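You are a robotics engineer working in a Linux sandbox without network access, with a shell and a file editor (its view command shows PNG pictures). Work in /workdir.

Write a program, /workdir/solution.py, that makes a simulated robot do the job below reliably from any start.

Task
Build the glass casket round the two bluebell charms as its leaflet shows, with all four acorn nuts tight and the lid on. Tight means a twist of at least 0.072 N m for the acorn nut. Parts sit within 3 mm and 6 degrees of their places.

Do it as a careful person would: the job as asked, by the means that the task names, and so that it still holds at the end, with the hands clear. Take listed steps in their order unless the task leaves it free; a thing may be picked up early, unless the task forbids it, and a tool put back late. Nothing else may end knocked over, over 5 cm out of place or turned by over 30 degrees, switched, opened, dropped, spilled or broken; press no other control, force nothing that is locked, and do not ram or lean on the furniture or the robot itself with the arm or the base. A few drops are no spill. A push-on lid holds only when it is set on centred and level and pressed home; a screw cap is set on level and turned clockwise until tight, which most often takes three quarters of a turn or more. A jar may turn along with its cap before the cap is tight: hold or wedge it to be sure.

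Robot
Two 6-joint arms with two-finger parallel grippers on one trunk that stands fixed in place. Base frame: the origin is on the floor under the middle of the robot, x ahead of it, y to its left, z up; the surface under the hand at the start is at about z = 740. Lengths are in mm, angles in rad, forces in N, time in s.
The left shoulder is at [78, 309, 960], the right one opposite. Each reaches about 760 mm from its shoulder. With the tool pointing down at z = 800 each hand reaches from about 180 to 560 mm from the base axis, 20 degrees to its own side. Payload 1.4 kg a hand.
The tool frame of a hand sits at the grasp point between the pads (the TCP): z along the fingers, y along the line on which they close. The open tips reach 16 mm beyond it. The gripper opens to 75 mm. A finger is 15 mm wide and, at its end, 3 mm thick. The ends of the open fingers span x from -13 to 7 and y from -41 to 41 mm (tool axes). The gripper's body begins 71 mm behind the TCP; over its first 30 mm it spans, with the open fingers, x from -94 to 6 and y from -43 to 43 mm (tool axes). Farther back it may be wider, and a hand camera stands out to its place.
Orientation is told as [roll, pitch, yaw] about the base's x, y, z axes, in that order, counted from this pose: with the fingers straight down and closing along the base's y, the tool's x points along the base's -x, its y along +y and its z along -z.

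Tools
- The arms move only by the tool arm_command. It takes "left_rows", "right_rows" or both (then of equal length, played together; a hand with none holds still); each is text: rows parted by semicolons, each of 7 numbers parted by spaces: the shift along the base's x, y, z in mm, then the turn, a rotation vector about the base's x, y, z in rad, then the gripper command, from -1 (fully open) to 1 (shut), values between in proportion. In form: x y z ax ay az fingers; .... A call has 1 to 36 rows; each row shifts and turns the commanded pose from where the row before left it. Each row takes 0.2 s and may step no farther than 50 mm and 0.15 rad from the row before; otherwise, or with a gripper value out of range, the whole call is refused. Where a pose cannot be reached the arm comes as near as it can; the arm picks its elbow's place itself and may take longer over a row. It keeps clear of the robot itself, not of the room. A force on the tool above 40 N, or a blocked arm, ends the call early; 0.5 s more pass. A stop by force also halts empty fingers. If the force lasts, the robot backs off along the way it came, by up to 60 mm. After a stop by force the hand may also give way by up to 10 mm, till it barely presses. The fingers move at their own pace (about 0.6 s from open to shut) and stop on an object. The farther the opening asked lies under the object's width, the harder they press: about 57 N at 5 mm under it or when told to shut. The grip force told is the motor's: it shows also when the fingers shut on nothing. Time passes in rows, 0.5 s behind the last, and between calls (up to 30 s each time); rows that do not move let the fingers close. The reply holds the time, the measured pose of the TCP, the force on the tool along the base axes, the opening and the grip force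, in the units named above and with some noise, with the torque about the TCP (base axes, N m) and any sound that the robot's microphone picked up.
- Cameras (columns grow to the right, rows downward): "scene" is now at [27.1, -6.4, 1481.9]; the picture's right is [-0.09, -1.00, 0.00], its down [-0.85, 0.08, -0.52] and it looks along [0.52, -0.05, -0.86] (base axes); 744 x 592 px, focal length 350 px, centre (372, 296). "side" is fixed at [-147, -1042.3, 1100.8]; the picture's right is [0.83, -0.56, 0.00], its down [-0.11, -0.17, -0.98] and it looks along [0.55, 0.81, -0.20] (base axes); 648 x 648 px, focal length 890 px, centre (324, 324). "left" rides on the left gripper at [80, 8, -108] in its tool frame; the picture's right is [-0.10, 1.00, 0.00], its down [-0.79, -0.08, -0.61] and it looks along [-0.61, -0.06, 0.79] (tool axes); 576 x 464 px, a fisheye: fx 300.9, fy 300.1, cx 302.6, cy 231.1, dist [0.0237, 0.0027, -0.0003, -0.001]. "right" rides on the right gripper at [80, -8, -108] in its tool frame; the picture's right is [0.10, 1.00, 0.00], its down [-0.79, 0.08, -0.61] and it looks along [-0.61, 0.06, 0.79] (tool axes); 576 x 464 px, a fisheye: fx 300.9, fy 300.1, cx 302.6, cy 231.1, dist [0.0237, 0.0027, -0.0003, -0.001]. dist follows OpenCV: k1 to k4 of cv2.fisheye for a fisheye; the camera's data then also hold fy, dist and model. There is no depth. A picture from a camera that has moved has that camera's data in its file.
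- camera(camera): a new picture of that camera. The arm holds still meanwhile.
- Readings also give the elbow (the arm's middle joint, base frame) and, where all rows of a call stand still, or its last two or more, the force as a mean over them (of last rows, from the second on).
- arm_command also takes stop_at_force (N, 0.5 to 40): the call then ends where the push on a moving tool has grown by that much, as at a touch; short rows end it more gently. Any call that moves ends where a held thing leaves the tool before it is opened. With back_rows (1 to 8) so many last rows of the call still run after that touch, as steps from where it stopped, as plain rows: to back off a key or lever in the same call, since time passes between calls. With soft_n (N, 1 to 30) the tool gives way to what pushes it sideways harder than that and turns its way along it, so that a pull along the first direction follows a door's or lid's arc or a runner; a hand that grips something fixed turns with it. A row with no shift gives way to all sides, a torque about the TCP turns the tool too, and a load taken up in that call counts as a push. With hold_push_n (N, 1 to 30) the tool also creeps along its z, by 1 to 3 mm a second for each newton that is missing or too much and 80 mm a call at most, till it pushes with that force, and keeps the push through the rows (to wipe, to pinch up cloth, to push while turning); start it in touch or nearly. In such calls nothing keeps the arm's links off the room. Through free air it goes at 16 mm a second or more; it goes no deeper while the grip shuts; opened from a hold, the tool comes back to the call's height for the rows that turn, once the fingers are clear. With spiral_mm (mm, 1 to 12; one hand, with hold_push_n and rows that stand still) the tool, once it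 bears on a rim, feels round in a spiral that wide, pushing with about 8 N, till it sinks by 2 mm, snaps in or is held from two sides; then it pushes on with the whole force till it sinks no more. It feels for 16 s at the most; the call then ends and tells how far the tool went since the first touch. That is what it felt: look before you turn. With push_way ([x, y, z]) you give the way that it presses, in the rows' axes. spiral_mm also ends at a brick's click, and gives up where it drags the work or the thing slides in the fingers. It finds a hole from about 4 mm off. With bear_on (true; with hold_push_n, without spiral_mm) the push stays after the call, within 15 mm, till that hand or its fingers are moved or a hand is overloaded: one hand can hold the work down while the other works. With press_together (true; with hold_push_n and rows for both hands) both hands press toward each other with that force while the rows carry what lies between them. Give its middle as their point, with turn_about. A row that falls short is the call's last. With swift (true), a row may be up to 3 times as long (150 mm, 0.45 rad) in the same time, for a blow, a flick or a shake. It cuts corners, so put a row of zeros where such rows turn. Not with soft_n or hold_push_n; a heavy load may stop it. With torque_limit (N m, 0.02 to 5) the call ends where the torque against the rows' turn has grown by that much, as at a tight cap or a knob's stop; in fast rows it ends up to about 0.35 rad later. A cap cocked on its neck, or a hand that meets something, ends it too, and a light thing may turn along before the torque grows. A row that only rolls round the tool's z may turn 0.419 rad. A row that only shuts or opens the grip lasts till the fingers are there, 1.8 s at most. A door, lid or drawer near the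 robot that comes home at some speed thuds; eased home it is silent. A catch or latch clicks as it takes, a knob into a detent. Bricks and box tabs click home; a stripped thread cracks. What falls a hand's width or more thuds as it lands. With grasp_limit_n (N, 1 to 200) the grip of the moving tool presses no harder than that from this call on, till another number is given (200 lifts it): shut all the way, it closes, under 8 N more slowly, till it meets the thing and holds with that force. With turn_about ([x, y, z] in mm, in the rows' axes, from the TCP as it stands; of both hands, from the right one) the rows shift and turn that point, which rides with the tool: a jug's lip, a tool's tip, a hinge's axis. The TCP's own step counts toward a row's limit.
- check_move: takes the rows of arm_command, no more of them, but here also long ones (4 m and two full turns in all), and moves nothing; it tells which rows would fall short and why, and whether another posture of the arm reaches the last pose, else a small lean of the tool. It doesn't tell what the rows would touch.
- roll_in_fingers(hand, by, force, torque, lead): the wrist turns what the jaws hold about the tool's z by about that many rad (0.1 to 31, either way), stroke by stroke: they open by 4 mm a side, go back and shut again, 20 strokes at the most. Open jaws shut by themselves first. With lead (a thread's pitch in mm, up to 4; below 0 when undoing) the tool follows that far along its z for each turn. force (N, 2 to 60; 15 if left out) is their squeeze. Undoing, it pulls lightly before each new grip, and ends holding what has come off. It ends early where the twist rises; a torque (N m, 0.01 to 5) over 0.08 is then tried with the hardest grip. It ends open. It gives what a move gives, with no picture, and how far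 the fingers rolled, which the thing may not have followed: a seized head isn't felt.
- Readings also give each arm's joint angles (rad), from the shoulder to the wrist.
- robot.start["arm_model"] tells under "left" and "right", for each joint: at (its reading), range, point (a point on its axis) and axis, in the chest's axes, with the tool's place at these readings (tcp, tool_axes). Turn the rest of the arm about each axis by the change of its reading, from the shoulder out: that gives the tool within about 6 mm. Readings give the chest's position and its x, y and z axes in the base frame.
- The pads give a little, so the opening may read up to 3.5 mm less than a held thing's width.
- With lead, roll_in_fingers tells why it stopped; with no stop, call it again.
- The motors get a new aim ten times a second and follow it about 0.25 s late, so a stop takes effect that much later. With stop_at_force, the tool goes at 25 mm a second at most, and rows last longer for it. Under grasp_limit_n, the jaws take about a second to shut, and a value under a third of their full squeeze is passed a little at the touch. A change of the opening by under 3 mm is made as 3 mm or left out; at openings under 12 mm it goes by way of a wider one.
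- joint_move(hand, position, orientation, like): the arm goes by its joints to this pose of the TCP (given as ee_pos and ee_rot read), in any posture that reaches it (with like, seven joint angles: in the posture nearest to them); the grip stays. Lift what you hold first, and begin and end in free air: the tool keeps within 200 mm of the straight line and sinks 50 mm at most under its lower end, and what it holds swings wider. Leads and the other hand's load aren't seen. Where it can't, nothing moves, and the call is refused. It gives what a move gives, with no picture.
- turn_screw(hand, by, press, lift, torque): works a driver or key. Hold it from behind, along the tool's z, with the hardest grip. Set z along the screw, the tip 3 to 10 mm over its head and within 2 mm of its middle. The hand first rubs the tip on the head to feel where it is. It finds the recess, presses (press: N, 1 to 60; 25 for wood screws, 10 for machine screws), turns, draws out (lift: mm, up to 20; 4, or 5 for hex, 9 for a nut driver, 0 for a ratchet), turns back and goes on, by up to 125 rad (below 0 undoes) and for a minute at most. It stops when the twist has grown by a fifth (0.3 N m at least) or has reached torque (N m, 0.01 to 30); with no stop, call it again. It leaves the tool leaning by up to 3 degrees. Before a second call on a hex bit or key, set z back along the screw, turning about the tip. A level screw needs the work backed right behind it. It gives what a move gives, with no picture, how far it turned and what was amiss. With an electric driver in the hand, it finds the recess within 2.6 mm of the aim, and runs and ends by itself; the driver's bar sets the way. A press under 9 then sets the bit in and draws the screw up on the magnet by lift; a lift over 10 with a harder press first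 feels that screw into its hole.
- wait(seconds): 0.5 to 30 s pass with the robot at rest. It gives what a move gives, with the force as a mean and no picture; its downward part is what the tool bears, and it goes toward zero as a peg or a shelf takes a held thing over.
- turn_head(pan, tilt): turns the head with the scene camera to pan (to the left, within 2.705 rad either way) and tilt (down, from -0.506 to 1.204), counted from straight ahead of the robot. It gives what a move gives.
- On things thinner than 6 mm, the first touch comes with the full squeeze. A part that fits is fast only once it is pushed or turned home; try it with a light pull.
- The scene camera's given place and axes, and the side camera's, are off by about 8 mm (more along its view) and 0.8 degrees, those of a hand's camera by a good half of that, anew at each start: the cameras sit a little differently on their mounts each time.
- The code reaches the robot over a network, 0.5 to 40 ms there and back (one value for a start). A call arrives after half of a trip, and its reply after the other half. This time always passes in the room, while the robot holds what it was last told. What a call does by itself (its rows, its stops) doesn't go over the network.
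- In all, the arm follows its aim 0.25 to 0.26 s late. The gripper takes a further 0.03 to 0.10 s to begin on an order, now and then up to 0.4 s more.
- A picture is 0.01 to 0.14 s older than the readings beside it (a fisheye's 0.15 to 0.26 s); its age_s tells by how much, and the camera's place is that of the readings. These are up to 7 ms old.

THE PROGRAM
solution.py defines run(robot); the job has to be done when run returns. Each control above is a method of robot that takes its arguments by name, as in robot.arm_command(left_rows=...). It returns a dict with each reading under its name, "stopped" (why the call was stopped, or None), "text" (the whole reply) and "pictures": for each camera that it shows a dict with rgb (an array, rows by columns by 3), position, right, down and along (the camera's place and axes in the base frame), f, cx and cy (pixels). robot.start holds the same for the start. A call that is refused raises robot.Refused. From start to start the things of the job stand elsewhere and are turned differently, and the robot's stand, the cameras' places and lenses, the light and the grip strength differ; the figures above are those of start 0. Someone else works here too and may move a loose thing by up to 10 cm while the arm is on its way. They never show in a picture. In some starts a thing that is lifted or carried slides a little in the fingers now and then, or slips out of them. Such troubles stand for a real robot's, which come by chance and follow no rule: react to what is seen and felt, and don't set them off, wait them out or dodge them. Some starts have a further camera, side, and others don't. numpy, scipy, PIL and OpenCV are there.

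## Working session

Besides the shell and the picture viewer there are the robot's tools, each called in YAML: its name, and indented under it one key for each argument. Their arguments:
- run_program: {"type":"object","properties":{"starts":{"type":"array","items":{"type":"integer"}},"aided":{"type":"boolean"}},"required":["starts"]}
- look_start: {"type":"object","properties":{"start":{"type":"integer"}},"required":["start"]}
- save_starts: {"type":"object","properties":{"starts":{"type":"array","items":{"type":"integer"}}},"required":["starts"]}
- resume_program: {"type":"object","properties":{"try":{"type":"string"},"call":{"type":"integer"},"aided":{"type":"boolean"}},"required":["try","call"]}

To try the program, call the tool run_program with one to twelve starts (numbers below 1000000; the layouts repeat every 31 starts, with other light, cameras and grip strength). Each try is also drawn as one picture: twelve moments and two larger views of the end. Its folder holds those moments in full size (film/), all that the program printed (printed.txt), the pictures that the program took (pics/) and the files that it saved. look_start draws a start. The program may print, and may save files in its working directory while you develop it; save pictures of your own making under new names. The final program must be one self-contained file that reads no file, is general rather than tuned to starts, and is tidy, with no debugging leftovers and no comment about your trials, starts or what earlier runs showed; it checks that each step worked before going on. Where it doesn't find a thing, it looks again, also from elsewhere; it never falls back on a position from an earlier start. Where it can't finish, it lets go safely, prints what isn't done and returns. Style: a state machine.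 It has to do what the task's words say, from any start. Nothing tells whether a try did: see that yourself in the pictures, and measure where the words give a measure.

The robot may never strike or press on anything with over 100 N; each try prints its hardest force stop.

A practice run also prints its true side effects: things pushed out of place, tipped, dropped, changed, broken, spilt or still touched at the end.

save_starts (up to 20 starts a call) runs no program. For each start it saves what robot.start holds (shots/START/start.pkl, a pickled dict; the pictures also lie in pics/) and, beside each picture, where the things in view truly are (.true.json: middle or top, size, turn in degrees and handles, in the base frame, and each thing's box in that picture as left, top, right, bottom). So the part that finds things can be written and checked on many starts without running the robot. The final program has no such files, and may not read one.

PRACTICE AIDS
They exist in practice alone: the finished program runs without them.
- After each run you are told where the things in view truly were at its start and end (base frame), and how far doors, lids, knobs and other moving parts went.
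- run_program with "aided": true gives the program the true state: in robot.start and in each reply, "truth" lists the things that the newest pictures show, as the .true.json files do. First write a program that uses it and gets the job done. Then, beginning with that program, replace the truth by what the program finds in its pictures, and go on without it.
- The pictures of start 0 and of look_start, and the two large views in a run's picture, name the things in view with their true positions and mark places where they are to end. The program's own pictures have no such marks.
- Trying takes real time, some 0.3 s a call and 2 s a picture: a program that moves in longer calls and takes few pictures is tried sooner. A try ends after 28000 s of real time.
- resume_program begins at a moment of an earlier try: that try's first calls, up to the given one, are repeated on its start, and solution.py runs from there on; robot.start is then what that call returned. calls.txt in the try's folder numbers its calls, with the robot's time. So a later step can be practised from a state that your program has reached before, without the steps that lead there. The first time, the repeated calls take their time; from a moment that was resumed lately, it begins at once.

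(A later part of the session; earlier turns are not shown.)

```bash
cd /workdir; cat src/f_chart.py src/f_sight.py src/f_small.py
```

```text
# ---------------------------------------------------------------- finding things by their colours

def pane_paint(k, half):
    """Where a pane shows in the rack, and where a longer one would."""
    spots = [(s * x, (k - 1.5) * PANE_PITCH, z) for s in (1, -1) for x in (40, 45, 50) for z in (30, 40, 50)]
    return ("glass" if half > 40 else "no glass", spots)


# Points of each thing, and the colour that they show.
PAINT = {
    "cushion": [("crimson", patch(45, 25, 12, 9)), ("table", frame(55, 35, 6))],
    "rim board": [("brass", frame(57.5, 37.5, 21, 6)), ("cream", patch(20, 14, 8)), ("solid", frame(67, 47, 8)),
                  ("table", frame(78, 60, 8))],
    "lid": [("brass", [p for p in frame(51, 31, 10, 4) if abs(p[0]) + abs(p[1]) < 76]), ("table", frame(62, 42, 6)),
            ("blue", frame(38, 18, 8))],
    "base": [("wood", patch(44, 24, 12, 9)), ("solid", frame(61, 41, 12)), ("table", frame(73, 53, 8)),
             ("solid", [(x, y, z) for x, y in STUDS for z in (21, 30, 40, 50)] * 2)],
    "rack": [("solid", frame(61, 91, 8)), ("table", frame(72, 102, 8)), ("wood or brass", patch(24, 72, 21, 48) * 3)],
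    "nut board": [("cream", patch(130, 30, 8, 15)), ("table", frame(142, 42, 6, 8))],
    "bead board": [("cream", frame(80, 70, 8) + patch(25, 25, 8, 51) * 4), ("table", frame(92, 82, 6)),
                   ("bead", [(x, y, 21) for x in (-50, 0, 50) for y in (-50, 0, 50)] * 2)],
    "leaflet": [("paper", [(z * LEAFLET_LEAN, y, z) for z in (6, 30, 60, 90) for y in np.linspace(-205, 205, 30)]),
                ("table", [(-7, y, 0) for y in np.linspace(-220, 220, 60)]),
                ("table", [(z * LEAFLET_LEAN, y, z) for z in (0, 6, 12, 21, 30, 40) for y in (-220, 220)] * 3)],
    "rim": [("brass", frame(57.5, 37.5, 4, 5)), ("no brass", frame(70, 50, 4) + frame(45, 25, 4))],
}


def paint_of(thing):
    paint = PAINT[thing.kind]
    if thing.kind == "rack":
        return paint + [pane_paint(round(seat[1, 3] / PANE_PITCH + 1.5), part.solids[0, 1, 0]) for part, seat in thing.parts.items()]
    return [("solid" if thing.parts and tint == "wood" else tint, points) for tint, points in paint]


def ramp(value, zero, one):
    return np.clip((value - zero) / (one - zero), -1, 1)


def overlooks(view, spots):
    """Which spots of the table the camera sees, and steeply enough to tell small things."""
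    eye = view.pose[:3, 3]
    spots = np.concatenate([spots[..., :2], np.full(spots.shape[:-1] + (1,), TABLE + 8)], -1)
    return view.shows(view.pixel(spots)) & (norm(spots[..., :2] - eye[:2], axis=-1) < 1.15 * (eye[2] - TABLE))


class Chart:
    """A picture sorted into colours, each told relative to the table's blue."""

    def __init__(self, view, blue_spots):
        self.view, light = view, np.log(view.image + 4)
        hues = np.dstack([light[..., 0] - light[..., 2], light[..., 1] - (light[..., 0] + light[..., 2]) / 2, light.mean(2)])
        uv = view.pixel(np.c_[blue_spots, np.full(len(blue_spots), TABLE)])
        uv = uv[view.shows(uv)]
        seen = view.sample(uv[None], hues)[0] if len(uv) >= 20 else hues[view.hidden == 0][::20]
        red, green, light = (hues - np.median(seen[abs(seen[:, 0] - np.percentile(seen[:, 0], 20)) < 0.1], axis=0)).transpose(2, 0, 1)
        table = ramp(np.hypot(red, 2.2 * green), 0.18, 0.08)
        brass = np.minimum(ramp(red, 0.58, 0.8), ramp(green, 0.05, 0.11))
        cream = np.minimum(ramp(np.hypot(red - 0.38, 2.2 * green), 0.2, 0.1), ramp(light, -0.9, -0.7))
        glass = ramp(green - 0.1 * np.maximum(red - 0.4, 0), 0.035, 0.06)
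        self.tints = {
            "table": table, "solid": -table, "blue": ramp(red, 0.3, 0.15), "brass": brass, "no brass": -brass,
            "pure brass": np.minimum(brass, ramp(green, 0.11, 0.16)),
            "dark or brass": np.maximum(brass, np.minimum(-table, ramp(light, -0.1, -0.3))),
            "cream": cream, "glass": glass, "no glass": -glass, "bead": -np.maximum(cream, table),
            "crimson": np.minimum(ramp(green, -0.2, -0.35), ramp(red, 0.3, 0.5)), "wood or brass": ramp(red, 0.5, 0.7),
            "wood": np.minimum(ramp(np.hypot(red - 0.72, 2.5 * (green + 0.05)), 0.33, 0.18), ramp(light, -0.1, -0.3)),
            "paper": np.minimum(ramp(red, 0.15, 0.25), np.maximum(ramp(light, 0, 0.15), 0))}

    def values(self, tint, points):
        """How well each point shows that colour, from -1 to 1; 0 where it is not seen."""
        uv = self.view.pixel(points)
        return self.view.sample(uv, self.tints[tint]) * self.view.shows(uv)

    def merits(self, paint, poses):
        """How well a thing at each of the poses matches the picture, at most 1."""
        poses = np.array(poses)
        return sum(self.values(tint, np.array(points) @ poses[:, :3, :3].transpose(0, 2, 1) + poses[:, None, :3, 3]).sum(1)
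                   for tint, points in paint) / sum(len(points) for _, points in paint)

    def locate(self, paint, near, radius, turn=np.pi, cell=5.0):
        """The best match for a thing within that radius of a pose, and turned by no more than `turn` from it."""
        pad = int(max(np.abs(points).max() for _, points in paint) * 1.3 / cell) + 2
        n = int(radius / cell)
        axis = np.arange(-n - pad, n + pad + 1) * cell
        grid = np.stack(np.meshgrid(axis, axis, [0.0], indexing="ij"), -1)[:, :, 0] + near[:3, 3]
        layers = {(tint, z): self.values(tint, grid + (0, 0, z)) for tint, points in paint for z in {p[2] for p in points}}
        outside = 1e6 * (norm(grid[pad:-pad, pad:-pad] - near[:3, 3], axis=2) > radius)
        starts = []
        for yaw in heading(near) + np.linspace(-turn, turn, int(turn / 0.07) + 2):
            total = sum(layers[tint, p[2]][i:i + 2 * n + 1, j:j + 2 * n + 1] for tint, points in paint
                        for p, (i, j, _) in zip(points, np.round(points @ rz(yaw).T / cell).astype(int) + pad)) - outside
            i, j = np.unravel_index(total.argmax(), total.shape)
            starts.append((total[i, j], flat(*grid[i + pad, j + pad], yaw)))
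        return best(self.climb(paint, T) for _, T in sorted(starts, key=lambda start: -start[0])[:4])

    def climb(self, paint, T):
        for step in (3, 3, 2, 1.5, 1, 0.5):
            trials = [moved(T, np.array([x, y, 0, 0, 0, a / 80]) * step) for x, y, a in itertools.product((0, -1, 1), repeat=3)]
            merits = self.merits(paint, trials)
            T = trials[merits.argmax()]
        return Fit(T, merits.max())

    def table_outline(self):
        axis = np.arange(-900.0, 901, 5)
        blue = self.values("table", np.stack(np.meshgrid(axis + 400, axis, [TABLE], indexing="ij"), -1)[:, :, 0]) > 0.5
        blue = cv2.morphologyEx(blue.astype(np.uint8), cv2.MORPH_OPEN, np.ones((3, 3)))
        _, labels, sizes, _ = cv2.connectedComponentsWithStats(cv2.dilate(blue, np.ones((9, 9))))
        cells = np.argwhere((labels == sizes[1:, -1].argmax() + 1) & (blue > 0))
        return cv2.convexHull((axis[cells] + (400, 0)).astype(np.float32))[:, 0]

    def small_things(self, close=True):
        """What looks like a nut or a charm: (merit, kind, place), best first."""
        eye, cell = self.view.pose[:3, 3], 1.5
        axis = np.arange(-1.2, 1.2, cell / (eye[2] - TABLE)) * (eye[2] - TABLE)
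        grid = np.stack(np.meshgrid(axis + eye[0], axis + eye[1], [TABLE + 9], indexing="ij"), -1)[:, :, 0]
        r = norm(np.indices((37, 37)) - 18, axis=0) * cell

        def mean(image, inner, outer):
            ring = ((r >= inner) & (r < outer)).astype(np.float32)
            return cv2.filter2D(image, -1, ring / ring.sum())

        if close:
            brass = self.values("pure brass", grid)
            ring = mean(cv2.dilate(brass, np.ones((3, 3))), 14.5, 17.5)
            maps = {"charm": (3 * ring - mean(brass, 0, 9) - mean(brass, 24, 27)) / 5 + 0.2,
                    "nut": (mean(brass, 0, 5.5) - mean(brass, 12, 16)) / 2}
        else:
            dark, brass = self.values("dark or brass", grid), self.values("brass", grid)
            maps = {"charm": mean(dark, 10, 17) * 0.9 - mean(dark, 23, 27) * 0.4 + 0.1,
                    "nut": (mean(brass, 0, 4) + mean(dark, 0, 5.5) - 2 * mean(dark, 12, 16)) / 4}
        kept, seen = [], overlooks(self.view, grid)
        for kind, merit in maps.items():
            peaks = np.argwhere((merit == cv2.dilate(merit, np.ones((9, 9)))) & (merit > (0.55 if close else 0.33)) & seen)
            for i, j in sorted(peaks, key=lambda peak: -merit[tuple(peak)]):
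                if all(norm(grid[i, j] - place) > (26 if other == "charm" else 11) for _, other, place in kept):
                    kept.append((merit[i, j], kind, grid[i, j]))
        return sorted(kept, key=lambda entry: -entry[0])


GRID = np.array(list(itertools.product(range(160, 820, 12), range(-540, 541, 12))), float)
LEAST_MERIT = {"cushion": 0.5, "rim board": 0.5, "lid": 0.5, "base": 0.5, "rack": 0.42, "nut board": 0.5, "leaflet": 0.5}


def lay_out(view):
    """The large things, and the table's outline, as the head's camera shows them."""
    scene = Scene()
    chart = Chart(view.without(*scene.add("slab", np.eye(4)).bodies()), GRID)
    scene.outline = chart.table_outline()

    def add(thing, radius, turn, least):
        fit = chart.locate(paint_of(thing), thing.pose, radius, turn)
        say(thing.kind, fit.score)
        if fit.score > least:
            thing.put(fit.pose)
            scene.things += [thing, *thing.parts]
            chart.view = chart.view.without(*thing.bodies(), margin=0)

    for kind, least in LEAST_MERIT.items():
        thing = Thing(kind, flat(470, 30, TABLE, 0))
        if kind == "rack":
            thing.parts = {Thing(name + " pane", None): shift(0, (k - 1.5) * PANE_PITCH, BOARD)
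                           for k, name in enumerate(("short", "long") * 2)}
        add(thing, 540, np.pi, least)
    for board in scene.all("rim board"):
        scene.add("rim", board.pose @ shift(z=RIM_REST))
    for leaflet in scene.all("leaflet"):
        depth = apply(inv(leaflet.pose), np.c_[scene.outline, scene.outline[:, 0]])[:, 0].max()
        scene.add("wall", leaflet.pose @ shift(max(depth, 180)))
    # The other kit stands to the right, in line with this one.
    for leaflet, board in zip(scene.all("leaflet"), scene.all("nut board")):
        add(Thing("leaflet", leaflet.pose @ shift(y=-700)), 150, 0.1, 0.15)
        add(Thing("bead board", flat(*board.place, heading(leaflet.pose)) @ shift(y=-140)), 130, 0.1, 0.15)
    return scene


# ---------------------------------------------------------------- finding the large parts again

def in_sight(view, thing, share=0.55, within=300):
    eye = apply(inv(thing.pose), view.pose[:3, 3])
    return norm(eye) < within and len(edge_pixels(view, thing.shape, thing.pose)[0]) > share * len(thing.shape.edges(eye)[0])


RESTING = (20, 20, 0.2, 0.002, 0.002, 0.15)


PLATES = ("base", "cushion", "rack", "rim board", "nut board")


def rest_level(T):
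    return TABLE + RIM_REST * (T[2, 3] > TABLE + 8)


def rests(kind, T):
    """Whether a large part at that pose stands level on the table, or the rim on its board."""
    return slant(T) < 3 * DEG and abs(T[2, 3] - (rest_level(T) if kind == "rim" else TABLE)) < 6


def chart_of(scene, view, but=(), margin=3, plates=False):
    """The chart of a picture, with the things in `but` left out, or all of them but their flat tops."""
    bodies = [body for thing in but if thing.kind != "wall" for body in thing.bodies(plates and thing.kind in PLATES)]
    return Chart(view.without(*bodies, margin=margin), GRID[scene.free_around(GRID) > 15])


def sight(rig, view, thing, span=12, least=0.3, within=0, turn=0.25):
    """Fits a part that stands level on the table or its board, and learns from it. Tells whether it was found.

    With `within`, the part is first sought by its colours that far around.
    """
    shape, held, guess = thing.shape, view.arm.held, thing.pose
    clear = view if held is None else view.without(held.corners())
    if within:
        rough = chart_of(rig.scene, clear).locate(paint_of(thing), guess, within, turn)
        say('   rough', thing.kind, rough.score, dif(guess, rough.pose))
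        if rough.score < 0.25:
            return False
        guess = rough.pose
    fit = search(clear, shape, guess, span)
    if fit.score < least or slant(fit.pose) > 12 * DEG or rig.calibrated and not rests(thing.kind, fit.pose):
        return False
    thing.anchor = rig.learn(view, fit, rest_level(guess), thing.anchor)
    for other in rig.scene.things:
        if other.anchor is not None:
            other.put(flat(*rig.anchors[other.anchor]))
    clear.pose = view.pose
    thing.put(levelled(refine([clear], shape, fit.pose, RESTING, 3, thing.pose).pose))
    return True


def register(view, thing, span=8):
    """Takes the camera's pose from a large part in the picture, however that stands. Tells how far it had been off."""
    held = view.arm.held
    fit = search(view if held is None else view.without(held.corners()), thing.shape, thing.pose, span)
    if fit.score < 0.25:
        raise Lost(thing)
    view.pose = thing.pose @ inv(fit.pose) @ view.pose
    return fit.pose


def fit_fallen(scene, view, thing, place):
    """A large part near that place, level or leaning on other things."""
    chart, tilts = chart_of(scene, view), np.arange(-60, 61, 12) * DEG
    rough = [chart.locate(paint_of(thing), flat(*place[:2], TABLE + z, 0), 110, np.pi / 2) for z in range(0, 61, 12)]
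    starts = [fit.pose @ shift(z=6) @ pose(rz(turn) @ rot((a, b, 0))) @ shift(z=-6) for fit in sorted(rough, key=lambda fit: -fit.score)[:3]
              for a, b, turn in itertools.product(tilts, tilts, (-0.12, 0, 0.12))]
    fits = [refine([view], thing.shape, T) for T in slide(view, thing.shape, starts, 22)[:25]]
    return best(fit for fit in fits if fit.pose[2, 3] > TABLE - 6 and fit.count > 50)


CALIBRATION_VIEWS = ((0, 0.3, 0, 130), (-0.9, 0.1, 0.2, 110), (-1.8, 0, -0.2, 90), (-0.7, 0.7, 0, 80), (0, -0.4, 0.1, 80),
                     (0.6, 0.6, -0.1, 90), (1.8, 0.1, 0.2, 90), (1.0, -0.3, -0.2, 80), (0, 0, 0, 70))


def calibrate(rig, arm, things):
    """Looks at known parts from many sides, to learn the arm's errors and its camera's seat."""
    things = sorted(things, key=lambda thing: arm.distance(thing.place))
    views = []
    for k, (turn, tilt, lean, distance) in enumerate(CALIBRATION_VIEWS):
        target = things[0] if tilt < 0 else things[k % len(things)]
        arm.travel(arm.viewpoint(target.place + (0, 0, 15), turn, tilt, lean, distance + 40 * (k < 2)))
        views.append(arm.look())
        if k == 1:
            arm.find_mount(views)
        for view in views if k == 1 else views[-1:] if k > 1 else ():
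            for thing in things:
                view.pose = arm.true(view.q, view.slack) @ arm.mount
                if in_sight(view, thing):
                    sight(rig, view, thing, 15, within=70 * (k < 3 or thing.anchor is None))
    arm.find_mount(views)


# ---------------------------------------------------------------- finding charms and nuts from close by

def span_of(view, place, mm):
    return int(mm * view.focal[0] / norm(place - view.pose[:3, 3])) + 2


def levels_at(scene, place, margin):
    """The heights at which a small thing may lie within that margin of a place, lowest first."""
    tops = [(TABLE, -np.inf)]
    for thing in scene.all(*PLATES):
        corner = thing.solids[0, 1] - (0, 0, 1.5 * (thing.kind == "cushion"))
        tops.append((thing.place[2] + corner[2], (abs(apply(inv(thing.pose), place)[:2]) - corner[:2]).max()))
    floor = max(top for top, outside in tops if outside < -margin)
    return sorted(top for top, outside in tops if outside < margin and top >= floor)


def bail_merit(view, T):
    """How well the picture shows a dark bail where a charm at pose T would have it."""
    points, uv, _, normal = edge_pixels(view, SHAPES["bail"], T)
    if len(points) < 4:
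        return 0.0
    core = np.c_[np.minimum(points[:, 0], BAIL[0]), 0 * points[:, 0], points[:, 2]]
    inside, outside = (view.sample(view.pixel(apply(T, core + (points - core) * k))[None])[0] for k in (0.45, 1.7))
    darker = np.log((outside[:, 1:].sum(1) + 8) / (inside[:, 1:].sum(1) + 8))
    return np.clip(darker, -0.2, 0.45).sum() / 20


def fit_charm(views, place, levels, spread=15):
    """A charm lying near that place, level or leaning on something. The last view counts most."""
    views = [view.lit(place) for view in views]
    view, disc = views[-1], SHAPES["disc"]
    guesses = [flat(*place[:2], z, 0) for z in levels]
    level = best(refine([view], disc, T, RESTING, 4) for T in slide(view, disc, guesses, span_of(view, place, spread), True))
    if level.pose is None:
        return level
    middle, leaning = apply(level.pose, (0, 0, 5)), []
    for a in np.arange(8) * np.pi / 4:
        start = pose(rot(rz(a)[:, 0] * 20 * DEG), view.on_level(view.pixel(middle), levels[0] + 11)) @ shift(z=-5)
        leaning.append(refine(views, disc, start, (20, 20, 1, 0.1, 0.1, 0.01), 6))
    leaning = best(fit for fit in leaning if 6 * DEG < slant(fit.pose) < 40 * DEG)
    rival = np.mean([refine([v], disc, level.pose, RESTING, 4).score for v in views])
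    fit, free = (leaning, (20, 20, 0.2, 0.004, 0.004, 0.1)) if leaning.score > rival + 0.02 else (level, RESTING)
    turns = [fit.pose @ pose(rz(a)) for a in np.arange(0, 360, 3) * DEG]
    merits = [np.mean([bail_merit(v, T) for v in views]) for T in turns]
    fit = refine([view], SHAPES["charm"], turns[np.argmax(merits)], free, 3)
    fit.bail = max(merits)
    return fit


def lying(place, yaw, level):
    """Pose of a nut that lies with its middle at that place and its dome toward yaw."""
    return pose(rz(yaw) @ ry(np.pi / 2), (*place[:2], level + 6.45)) @ shift(z=-NUT_MIDDLE)


NUT_MIDDLE = 7.0


def outline_match(view, T, span):
    """Slides a nut's outline over the brass in the picture. Gives the match and the shift in pixels."""
    outline = cv2.convexHull(view.pixel(apply(T, SHAPES["nut"].skin)).astype(np.float32))[:, 0]
    corner, size = np.floor(outline.min(0)) - 4, np.ptp(outline, axis=0).astype(int) + 10
    fine = np.zeros(4 * size[::-1], np.uint8)
    cv2.fillConvexPoly(fine, np.round(((outline - corner + 0.5) * 4 - 0.5) * 8).astype(np.int32), 255, shift=3)
    inside = cv2.resize(fine, size, interpolation=cv2.INTER_AREA).astype(np.float32) / 255
    around = cv2.dilate(inside, cv2.getStructuringElement(cv2.MORPH_ELLIPSE, (7, 7))) - inside
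    grid = np.dstack(np.meshgrid(*(corner[i] - span + np.arange(size[i] + 2 * span) for i in (0, 1))))
    yellow, shown = view.sample(grid)[..., 0], view.shows(grid)
    full = max(np.sort((yellow * shown).ravel())[-int(0.35 * inside.sum()) - 1], 34)
    brass = np.clip((yellow / full - 0.62) / 0.22, -1, 1) * shown
    match = cv2.matchTemplate(brass.astype(np.float32), inside - 0.7 * around, cv2.TM_CCORR) / (inside + 0.7 * around).sum()
    away = norm(np.indices(match.shape) - span, axis=0) / span
    y, x = np.unravel_index((match - 0.1 * away ** 2 - (away > 1)).argmax(), match.shape)
    return match[y, x], np.array([x, y]) - span


def hole_merit(view, T):
    """Where the flat end of a nut at pose T faces the camera: whether its dark hole is there."""
    facing = np.clip((unit(T[:3, 3] - view.pose[:3, 3]) @ T[:3, 2] - 0.1) / 0.3, 0, 1)
    spots = [(x, y, 0.8) for x in (-1, 0, 1) for y in (-1, 0, 1)] + list(SHAPES["nut"].skin[40:160:4] * (0.6, 0.6, 1))
    light = view.sample(view.pixel(apply(T, spots))[None])[0].sum(1)
    return facing * np.clip((0.55 - np.sort(light[:9])[2] / (np.percentile(light[9:], 75) + 1)) / 0.2, -1, 1)


def stands(thing):
    return thing.kind == "nut" and slant(thing.pose) < 0.5


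def fit_nut(views, place, levels, spread, upright):
    """A nut near that place, in a few views; the last one gives the pose. `upright` tells what to expect."""
    brass, fits = [view.brass() for view in views], []
    for level in levels:
        for T in [flat(*place[:2], level, 0)] + [lying(place, yaw, level) for yaw in np.arange(16) * np.pi / 8]:
            middle, poses, score = apply(T, (0, 0, NUT_MIDDLE)), [], 0
            for view, yellow in zip(views, brass):
                match, move = outline_match(yellow, T, span_of(view, middle, spread))
                poses.append(shift(*(view.on_level(view.pixel(middle) + move, middle[2]) - middle)) @ T)
                score += (match + 0.1 * hole_merit(view, poses[-1])) / len(views)
            fits.append((score, poses))
    finer = []
    for score, poses in sorted(fits, key=lambda fit: -fit[0] - (upright and slant(fit[1][0]) < 0.5))[:6]:
        free = (20, 20, 0.02, 0.002, 0.002, 0.002 if slant(poses[0]) < 0.5 else 0.12)
        parts = [refine([view], SHAPES["nut"], T, free, 3) for view, T in zip(brass, poses)]
        score += np.mean([part.score + 0.1 * hole_merit(view, part.pose) for view, part in zip(views, parts)])
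        apart = between(parts[0].pose @ shift(z=NUT_MIDDLE), parts[-1].pose @ shift(z=NUT_MIDDLE))
        score -= 0.03 * max(norm(apart[:3]) - 2, 0) + 0.3 * max(abs(apart[5]) - 0.1, 0)
        finer.append(Fit(parts[-1].pose, score - 0.1 * ((slant(poses[0]) < 0.5) != upright)))
    return best(finer)
```

```bash
cd /workdir; cat src/g_handling.py src/g_survey.py
```

```text
# ---------------------------------------------------------------- ways to hold the parts

TIP_CORNERS = np.array([(6.7, 0, 16.8), (-4.2, 0, 16.2)])
TILTS = np.arange(-35, 46, 5) * DEG
QUARTERS = np.arange(4) * np.pi / 2
HALVES = QUARTERS[::2]


class Grip:
    """The tool's pose on a thing, with the width between the pads and the opening to come in with.

    The fingertips go no lower than `floor`; at 0, they feel for what the thing lies on.
    """

    def __init__(self, point, yaw, tilt, depth, floor, width, opening, force, cost=0.0, lean=0.0):
        T = hand_pose((0, 0, 0), yaw, tilt, lean)
        T[:3, 3] = point - T[:3, :3] @ (1, 0, 16.5 - depth)
        T[2, 3] += max(floor - apply(T, TIP_CORNERS)[:, 2].min(), 0)
        self.pose, self.tilt, self.width, self.opening, self.force, self.cost = T, tilt, width, opening, force, cost
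        self.feels = apply(T, TIP_CORNERS)[:, 2].min() < 0.01 and floor == 0


def grips(thing):
    if thing.kind == "base":
        return [Grip((x, y, 47), yaw, tilt, 12, 0, 12, 34, 60, abs(tilt) * 10)
                for x, y in STUDS for yaw in QUARTERS for tilt in TILTS]
    if thing.kind == "cushion":
        return [Grip((0, 0, 6), yaw, tilt, 4, 2, 58, 75, 35, abs(tilt - 0.1) * 10) for yaw in HALVES for tilt in TILTS]
    if thing.kind == "charm":
        return [Grip((0, 0, 3), yaw + turn, tilt, 4.5, 0, 34, 46, 25, abs(tilt) * 10 + abs(turn) * 2)
                for yaw in HALVES for turn in np.arange(-45, 46, 15) * DEG for tilt in TILTS]
    if thing.kind == "lid":
        return [Grip((0, 0, 21), yaw, tilt, 7, 12, 14, 34, 40, abs(tilt) * 10)
                for yaw in np.arange(12) * np.pi / 6 for tilt in TILTS]
    if thing.kind == "rim":
        bars = [(x, y, 0) for x in (-15, 0, 15) for y in (37.5, -37.5)]
        bars += [(x, y, np.pi / 2) for x in (57.5, -57.5) for y in (-15, 0, 15)]
        floor = -4 if thing.place[2] > TABLE + 8 else 0
        return [Grip((x, y, 2), along + yaw, tilt, 5, floor, 13, 24, 60, abs(tilt) * 8 + np.hypot(x, y) / 15 - 2.5)
                for x, y, along in bars for yaw in HALVES for tilt in TILTS]
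    if thing.kind == "nut":
        return upright_nut_grips(TILTS) if stands(thing) else lying_nut_grips()
    return [Grip((0, 0, PANE_HEIGHT - 7), yaw, tilt, 8, 0, 3, 20, 50, abs(tilt) * 10) for yaw in HALVES for tilt in TILTS]


def rail_grips(lean=0.0):
    """Grips on the rack's rails. One that leans must be light, or it would tip the rack."""
    return [Grip((0, (k - 1.5) * PANE_PITCH, 15), yaw, tilt, 4, 10, 15.8, 30, 8 if lean else 40, abs(tilt) * 10, lean)
            for k in range(4) for yaw in HALVES for tilt in TILTS]


def rake_grips():
    """Grips near the end of one of the rim's bars, with the fingers pointing along it."""
    ends = [(-39.5 * s, y, (1 - s) * np.pi / 2) for s in (1, -1) for y in (37.5, -37.5)]
    ends += [(x, -19 * s, s * np.pi / 2) for s in (1, -1) for x in (57.5, -57.5)]
    return [Grip((x, y, 2.7), yaw, tilt, 0, -1.5, 13, 24, 60) for x, y, yaw in ends for tilt in np.arange(35, 56, 4) * DEG]


def upright_nut_grips(tilts):
    return [Grip((0, 0, 4), yaw, tilt, 5.5, 0, 12.8, 26, 30, abs(tilt) * 10)
            for yaw in np.arange(24) * np.pi / 12 for tilt in tilts]


def lying_nut_grips():
    """Grips across a lying nut. `pointing` tells how far the fingers lean toward its flat end."""
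    choices = []
    for yaw, skew, tilt in itertools.product(HALVES, np.arange(-80, 81, 20) * DEG, TILTS):
        width = 12.8 * np.cos(skew) + 16 * abs(np.sin(skew))
        grip = Grip((0, 0, 6.4), yaw + skew, tilt, 7, 0, 12.8, width + 14, 30, abs(tilt) * 4 + abs(skew) * 15)
        grip.skew, grip.pointing = skew, -tilt * np.cos(yaw)
        if abs(skew) < 0.01:
            grip.pose[0, 3] -= apply(grip.pose, TIP_CORNERS)[:, 0].min() + NUT_MIDDLE - 0.6 if grip.pointing > 0.2 else 2
        grip.pose = inv(lying((0, 0), 0, 0)) @ grip.pose
        choices.append(grip)
    return choices


class Plan:
    def __init__(self, arm, grip, target, cost):
        self.arm, self.grip, self.target, self.cost = arm, grip, target, cost


def reach_cost(arm, T):
    spare = arm.spare(T)
    return np.inf if spare < 8 or arm.distance(T[:3, 3]) < 130 else max(45 - spare, 0) ** 2 / 150


def room_cost(arm, T, gap, thing, ignore=()):
    """How tight it is for the hand to come down to a pose."""
    points = placed(arm.side, T, hand_points(gap))
    if thing.kind in ("charm", "nut"):
        points[:, 2] = np.maximum(points[:, 2], points[:, 2].min() + 5)
    ignore = [thing, *thing.parts, *ignore]
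    room = min(arm.scene.clearance(points + (0, 0, z), ignore, table=False) for z in (0, 12, 30))
    room = min(room, apply(T, BULK_POINTS)[:, 2].min() - TABLE - 5)
    return np.inf if room < 0.5 else max(7 - room, 0) ** 2 / 4


def pick_cost(rig, thing, ignore=(), choices=None):
    """How hard it is to pick a thing up, at best."""
    picks = [(grip.cost + reach_cost(arm, thing.pose @ grip.pose), arm, grip) for arm in rig.arms for grip in choices or grips(thing)]
    least = np.inf
    for cost, arm, grip in sorted(picks, key=lambda pick: pick[0]):
        if cost < least:
            least = min(least, cost + room_cost(arm, thing.pose @ grip.pose, grip.opening, thing, ignore))
    return least


def plan(rig, thing, targets, choices=None, arms=None):
    """The best arm and grip to bring a thing to one of the targets (pose, cost), or None."""
    chosen, least, picks = None, np.inf, []
    for arm, grip in itertools.product(arms or rig.arms, grips(thing) if choices is None else choices):
        picks.append((grip.cost + reach_cost(arm, thing.pose @ grip.pose), arm, grip))
    for cost, arm, grip in sorted(picks, key=lambda pick: pick[0]):
        if cost >= least:
            break
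        cost += room_cost(arm, thing.pose @ grip.pose, grip.opening, thing)
        if cost >= least:
            continue
        ends = [(cost + extra + reach_cost(arm, target @ grip.pose), target)
                for target, extra in (targets(grip) if callable(targets) else targets) if cost + extra < least]
        for total, target in sorted(ends, key=lambda end: end[0])[:60]:
            if total >= least:
                break
            total += room_cost(arm, target @ grip.pose, grip.width + 6, thing)
            if total < least:
                chosen, least = Plan(arm, grip, target, total), total
    return chosen


def endings(rig, thing, targets, choices, count=30):
    """The best ways to hold a thing at the targets: (cost, arm, grip)."""
    ways = sorted(((grip.cost + extra + reach_cost(arm, target @ grip.pose), arm, grip, target)
                   for arm, grip, (target, extra) in itertools.product(rig.arms, choices, targets)), key=lambda way: way[0])
    found = []
    for cost, arm, grip, target in ways:
        if cost == np.inf or len(found) == count:
            break
        cost += room_cost(arm, target @ grip.pose, grip.width + 6, thing)
        if cost < np.inf:
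            found.append((cost, arm, grip))
    return found


def onward_cost(ways, T):
    return min((cost + reach_cost(arm, T @ grip.pose) for cost, arm, grip in ways), default=np.inf)


# ---------------------------------------------------------------- picking up and setting down

def above(arm, T, height):
    return arm.within_reach(shift(z=height) @ T)


def grasp(arm, thing, grip):
    """Comes down on a thing from just above, and shuts the hand on it."""
    goal, touches = thing.pose @ grip.pose, grip.feels and (thing.kind == "nut" or slant(thing.pose) < 3 * DEG)
    if arm.glide(shift(z=4) @ goal, hold=1):
        raise Trouble("the hand met something over the " + thing.kind)
    if touches:
        arm.settle(shift(z=2.5) @ goal, (1.2, 1.2, 2.5), 1.0 * DEG, 4)
        high = press_down(arm, goal, 0, beyond=4)
        say('   touch', high, dif(goal, arm.pose))
        if high > 3.5:
            raise Trouble("the fingers came down on the " + thing.kind)
    else:
        arm.settle(goal, (1.5, 1.5, 1.0), 1.0 * DEG, 5)
        arm.relax()
    gap = arm.shut(grip.force)
    if not max(grip.width - 5, 1) < gap < grip.opening - 6:
        release(arm, grip.opening)
        raise Lost(thing, "was missed by the fingers")
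    hold = inv(arm.pose) @ shift(z=(arm.pose[2, 3] - goal[2, 3]) * touches) @ thing.pose
    hold[1, 3] -= apply(hold, grip.pose[:3, 3])[1]
    arm.held, arm.hold, arm.least_gap, thing.anchor = thing, hold, 0.55 * gap, None


def release(arm, opening, rise=45):
    arm.held = None
    arm.open_to(opening)
    arm.rise(rise, 15)


def press_down(arm, goal, press=3.0, beyond=8.0, follow=True):
    """Lowers the hand until it bears on something or is beyond the goal. Tells how far above the goal it ends."""
    if arm.pose[2, 3] - goal[2, 3] > 9:
        arm.glide(shift(z=4) @ goal, pace=6, hold=1)
    heights = [np.inf, arm.pose[2, 3]]
    for _ in range(14 + int(press / 2)):
        move = (goal[:3, 3] - arm.pose[:3, 3]) * (follow and arm.push < 4)
        stopped = arm.nudge((*np.clip(move[:2], -0.7, 0.7), -2.5), hold=1)
        heights.append(arm.pose[2, 3])
        bears = arm.push > 7.5 + press and heights[-3] - heights[-1] < 1.6
        if stopped or bears or heights[-1] < goal[2, 3] - beyond:
            break
    return heights[-1] - goal[2, 3]


def wiggle(arm, radius):
    """Works the hand round in a small spiral and back to its middle, keeping its push."""
    u = np.arange(1, 25) / 24
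    size, angle = radius * np.minimum(np.sqrt(u / 0.7), (1 - u) / 0.3), 8 * np.pi * u
    arm.send([moved(arm.aim, np.array([r * np.cos(a), r * np.sin(a), 0, 0, 0, r / 300 * np.sin(2.3 * a)]))
              for r, a in zip(size, angle)], hold=1)


# ---------------------------------------------------------------- knowing where everything is

LARGE = ("base", "cushion", "rack", "rim", "lid")
PANES = ("long pane", "short pane")
SMALL = {"charm": 2, "nut": 4}
HEAD_VIEWS = ((0, 0.95), (-0.4, 1.05), (0.4, 1.05), (0, 0.7))
LEAST_SCORE = {"charm": 0.27, "nut": 0.8}


class Surveyor(Rig):
    """Finds the large things with the head's camera, and the small ones with those of the hands."""

    def __init__(self, robot):
        super().__init__(robot)
        self.head_error = np.eye(4)

    @property
    def base(self):
        return self.scene.one("base")

    def carrier(self, thing):
        return next((other for other in self.scene.things if thing in other.parts), None)

    def nearest_arm(self, place):
        return min(self.arms, key=lambda arm: arm.distance(place))

    def head_view(self, pan, tilt):
        for arm in self.arms:
            if not arm.parked:
                arm.park()
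        self.call("turn_head", pan=pan, tilt=tilt)
        view = View(self.robot.camera(camera="scene")["pictures"]["scene"])
        view.pose = self.head_error @ view.pose
        return view

    def take_stock(self):
        for angles in HEAD_VIEWS:
            found = lay_out(self.head_view(*angles))
            missing = [kind for kind in LARGE if not found.all(kind)]
            if not missing:
                self.scene.things, self.scene.outline = found.things, found.outline
                return
        raise Trouble("not found: " + ", ".join(missing))

    def calibrate_arms(self):
        """Calibrates both arms, and brings what only the head has seen into line with what they saw."""
        large = self.scene.all(*LARGE)
        surveyed = {thing: thing.pose for thing in self.scene.things}
        outline = np.c_[self.scene.outline, np.zeros(len(self.scene.outline))]
        for arm in self.arms:
            calibrate(self, arm, [self.base] + sorted(set(large) - {self.base}, key=lambda thing: arm.distance(thing.place))[:2])
            seen = [thing for thing in large if thing.anchor is not None]
            if len(seen) < 2:
                raise Trouble("the %s hand's camera does not find the parts" % arm.name)
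            change = rigid_match(np.array([surveyed[thing][:3, 3] for thing in seen]), np.array([thing.place for thing in seen]))
            for thing in self.scene.things:
                if thing.anchor is None and thing.kind != "slab" and self.carrier(thing) is None:
                    thing.put(change @ surveyed[thing])
            self.scene.outline = apply(change, outline)[:, :2].astype(np.float32)
        self.head_error, self.calibrated = change @ self.head_error, True
        self.scene.one("rim board").put(shift(z=TABLE - self.scene.one("rim").place[2]) @ self.scene.one("rim").pose)

    def review(self, angles=HEAD_VIEWS[0], radius=150):
        """Finds anew, with the head's camera, the large things that have been moved. Gives the picture."""
        view, held = self.head_view(*angles), [arm.held for arm in self.arms]
        for thing in self.scene.all(*LARGE):
            if thing in held or self.carrier(thing) is not None:
                continue
            others = [other for other in self.scene.things if other not in (thing, *thing.parts)
                      and other.kind not in (*SMALL, "rim board")]
            chart, paint = chart_of(self.scene, view, others, 0), paint_of(thing)
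            here, fit = chart.locate(paint, thing.pose, 12, 0.08), chart.locate(paint, thing.pose, radius, np.pi / 2)
            say('   review', thing.kind, here.score, fit.score, dif(thing.pose, fit.pose))
            if fit.score > max(here.score + 0.12, 0.4):
                thing.put(fit.pose)
                thing.anchor = None
                if thing.kind == "rim" and norm((thing.place - self.scene.one("rim board").place)[:2]) > 40:
                    thing.put(chart.locate(paint, shift(z=TABLE - thing.place[2]) @ thing.pose, 20, 0.1).pose)
        return view

    def overviews(self, arm):
        """Poses from which a hand's camera looks down on the table."""
        poses = [hand_pose(shoulder(arm.side) + rz(azimuth) @ (r, 0, z), azimuth + turn, tilt)
                 for azimuth in np.arange(-40, 81, 15) * DEG * -arm.side for r in (240, 330, 420, 510) for z in (-40, 60)
                 for turn in (0, 1.3, -1.3) for tilt in (0, 0.3)]
        return [T for T in poses if arm.spare(T) > SPARE and T[0, 3] > 200 and arm.room(T) > 30]

    def is_new(self, kind, place, but=None, share=1.0):
        return all(norm((thing.middle - place)[:2]) > share * (14, 26, 30)[(thing.kind, kind).count("charm")]
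                   for thing in self.scene.all(*SMALL) if thing is not but)

    def strangers(self, view, but=None, close=True, everywhere=False):
        """Nuts and charms in a picture that are not known yet, as (kind, place); and the view that was searched."""
        low = self.scene.all(*SMALL, "nut board")
        chart = chart_of(self.scene, view, [thing for thing in self.scene.things if thing not in low], 3 if close else 1, everywhere)
        for board in self.scene.all("nut board") if close else ():
            fit = refine([chart.view.showing(40 * chart.tints["table"])], board.shape, board.pose, (3, 3, 0.01, 1e-4, 1e-4, 0.01), 4)
            board.pose = fit.pose if fit.score > 0.3 else board.pose
        found = []
        for _, kind, place in chart.small_things(close):
            if everywhere:
                for _ in range(2):
                    place = view.on_level(view.pixel(place), levels_at(self.scene, place, 0)[-1] + 9)
            room = self.scene.free_around(place[None], low + self.scene.all(*PLATES, *PANES) * everywhere)[0]
            if abs(place[1]) < 560 and room > 1 and self.is_new(kind, place, but):
                found.append((kind, place))
        return found, chart.view

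    def missing(self):
        return [kind for kind, count in SMALL.items() for _ in range(count - len(self.scene.all(kind)))]

    def search_table(self, centre, dropped=False):
        """Looks over the table, first near that place, until all charms and nuts are known."""
        found, blanks = self.strangers(self.review(), close=False)[0], []
        spots = GRID[self.scene.free_around(GRID, self.scene.all(*SMALL, *PLATES, *PANES)) > 4]
        weight = 1 / (1 + (norm(spots - centre[:2], axis=1) / 150) ** 2)
        poses = [(arm, T) for arm in self.arms if arm.held is None for T in self.overviews(arm)]

        def overlooked(view, margin):
            return np.all([overlooks(view, spots + margin * corner) for corner in CORNERS], axis=0)

        def gain(arm, T):
            arm.open_view.pose = T @ arm.mount
            return weight[overlooked(arm.open_view, 8)].sum() * (0.6 if arm.parked else 1)

        for k in range(16):
            say('overview', k, [(k, p[:2].round()) for k, p in found])
            for kind, place in found:
                fresh = self.is_new(kind, place) and sum(norm(place - blank) < 20 for blank in blanks) < 2
                if self.missing() and fresh and not self.take_in(kind, place):
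                    blanks.append(place)
            if not self.missing():
                return
            if k == 6:
                found = self.strangers(self.review(HEAD_VIEWS[1]), close=False)[0]
                continue
            arm, T = poses.pop(np.argmax([gain(*entry) for entry in poses]))
            arm.grip = -1.0
            arm.travel(T)
            found, view = self.strangers(arm.look(), everywhere=dropped or k > 3)
            weight[overlooked(arm.open_view, 8)] *= 0.3
            weight[overlooked(view, 14)] *= 0.1
        raise Trouble("not found: a " + " and a ".join(self.missing()))

    def take_in(self, kind, place):
        """Studies what may be a charm or nut, and keeps it if it is one."""
        thing = self.scene.add(kind, flat(*place[:2], levels_at(self.scene, place, 0.1)[-1], 0))
        try:
            self.study(thing, SMALL)
        except Lost:
            self.scene.things.remove(thing)
            return False
        kin = [other for other in self.scene.all(thing.kind) if other is not thing]
        if len(kin) == SMALL[thing.kind]:
            # One too many: one of the others has been moved since it was seen.
            loose = [other for other in kin if self.carrier(other) is None]
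            self.scene.things.remove(min(loose or [thing], key=lambda other: norm(other.place - thing.place)))
        return True

    def study(self, thing, kinds=()):
        """Looks at a charm or nut from two sides, to tell how it lies and which of the kinds it is."""
        views, free, upright = [], [arm for arm in self.arms if arm.held is None], stands(thing) and not kinds
        for turn in (0.7, -0.9):
            _, T, arm = min(((*arm.overlook(thing.middle, turn), arm) for arm in free),
                            key=lambda way: way[0] + 0.1 * way[2].distance(thing.middle) + 1000 * bool(views and way[2] is not views[0].arm))
            if T is None:
                raise Lost(thing, "cannot be looked at")
            arm.grip = -1.0
            arm.travel(T)
            views.append(arm.look())
            place, spread = thing.middle, 8
            if len(views) == 1 or not thing.studied:
                near = [other for _, other in self.strangers(views[-1], thing)[0] if norm(other - place) < 45]
                place, spread = min(near, key=lambda other: norm(other - thing.middle), default=place), 18
            thing.studied, hope, levels = False, 0, levels_at(self.scene, place, spread + 6)
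            for kind in kinds or [thing.kind]:
                fit = fit_nut(views, place, levels, spread, upright) if kind == "nut" else fit_charm(views, place, levels, spread)
                say('   study', arm.name[0], kind, fit.score, fit.pose is not None and show(fit.pose), place[:2].round())
                merit = fit.score / LEAST_SCORE[kind] / (1 if kinds else 0.85)
                hope = max(hope, merit)
                if merit > 1 and self.is_new(kind, fit.pose[:3, 3], thing, 0.6):
                    thing.become(kind, fit.pose)
                    thing.studied, thing.views = True, views
                    break
            if hope < 0.5:
                break
        if not thing.studied:
            raise Lost(thing)

    def look_at(self, place, turn, distance=110):
        """A picture of a place by the nearer of the free hands."""
        arm = min(self.arms, key=lambda arm: (arm.held is not None, arm.distance(place)))
        arm.grip = -1.0
        arm.travel(arm.viewpoint(place, turn, distance=distance))
        return arm.look()

    def find_again(self, thing):
        """Seeks a large part that has been moved or has fallen."""
        fallen = []
        for angles, turn in zip(HEAD_VIEWS, (0.3, -0.9, 1.0)):
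            self.review(angles, 250)
            view = self.look_at(thing.place + 15 * UP, turn, 130)
            if sight(self, view, thing, 25) or sight(self, view, thing, within=110, turn=np.pi / 2):
                return
            fallen.append(fit_fallen(self.scene, view, thing, thing.place))
            say('   fallen', thing.kind, fallen[-1].score, fallen[-1].pose is not None and show(fallen[-1].pose))
            if best(fallen).score > 0.5 - 0.08 * len(fallen):
                thing.put(best(fallen).pose)
                return
        raise Lost(thing, "is not found")
```

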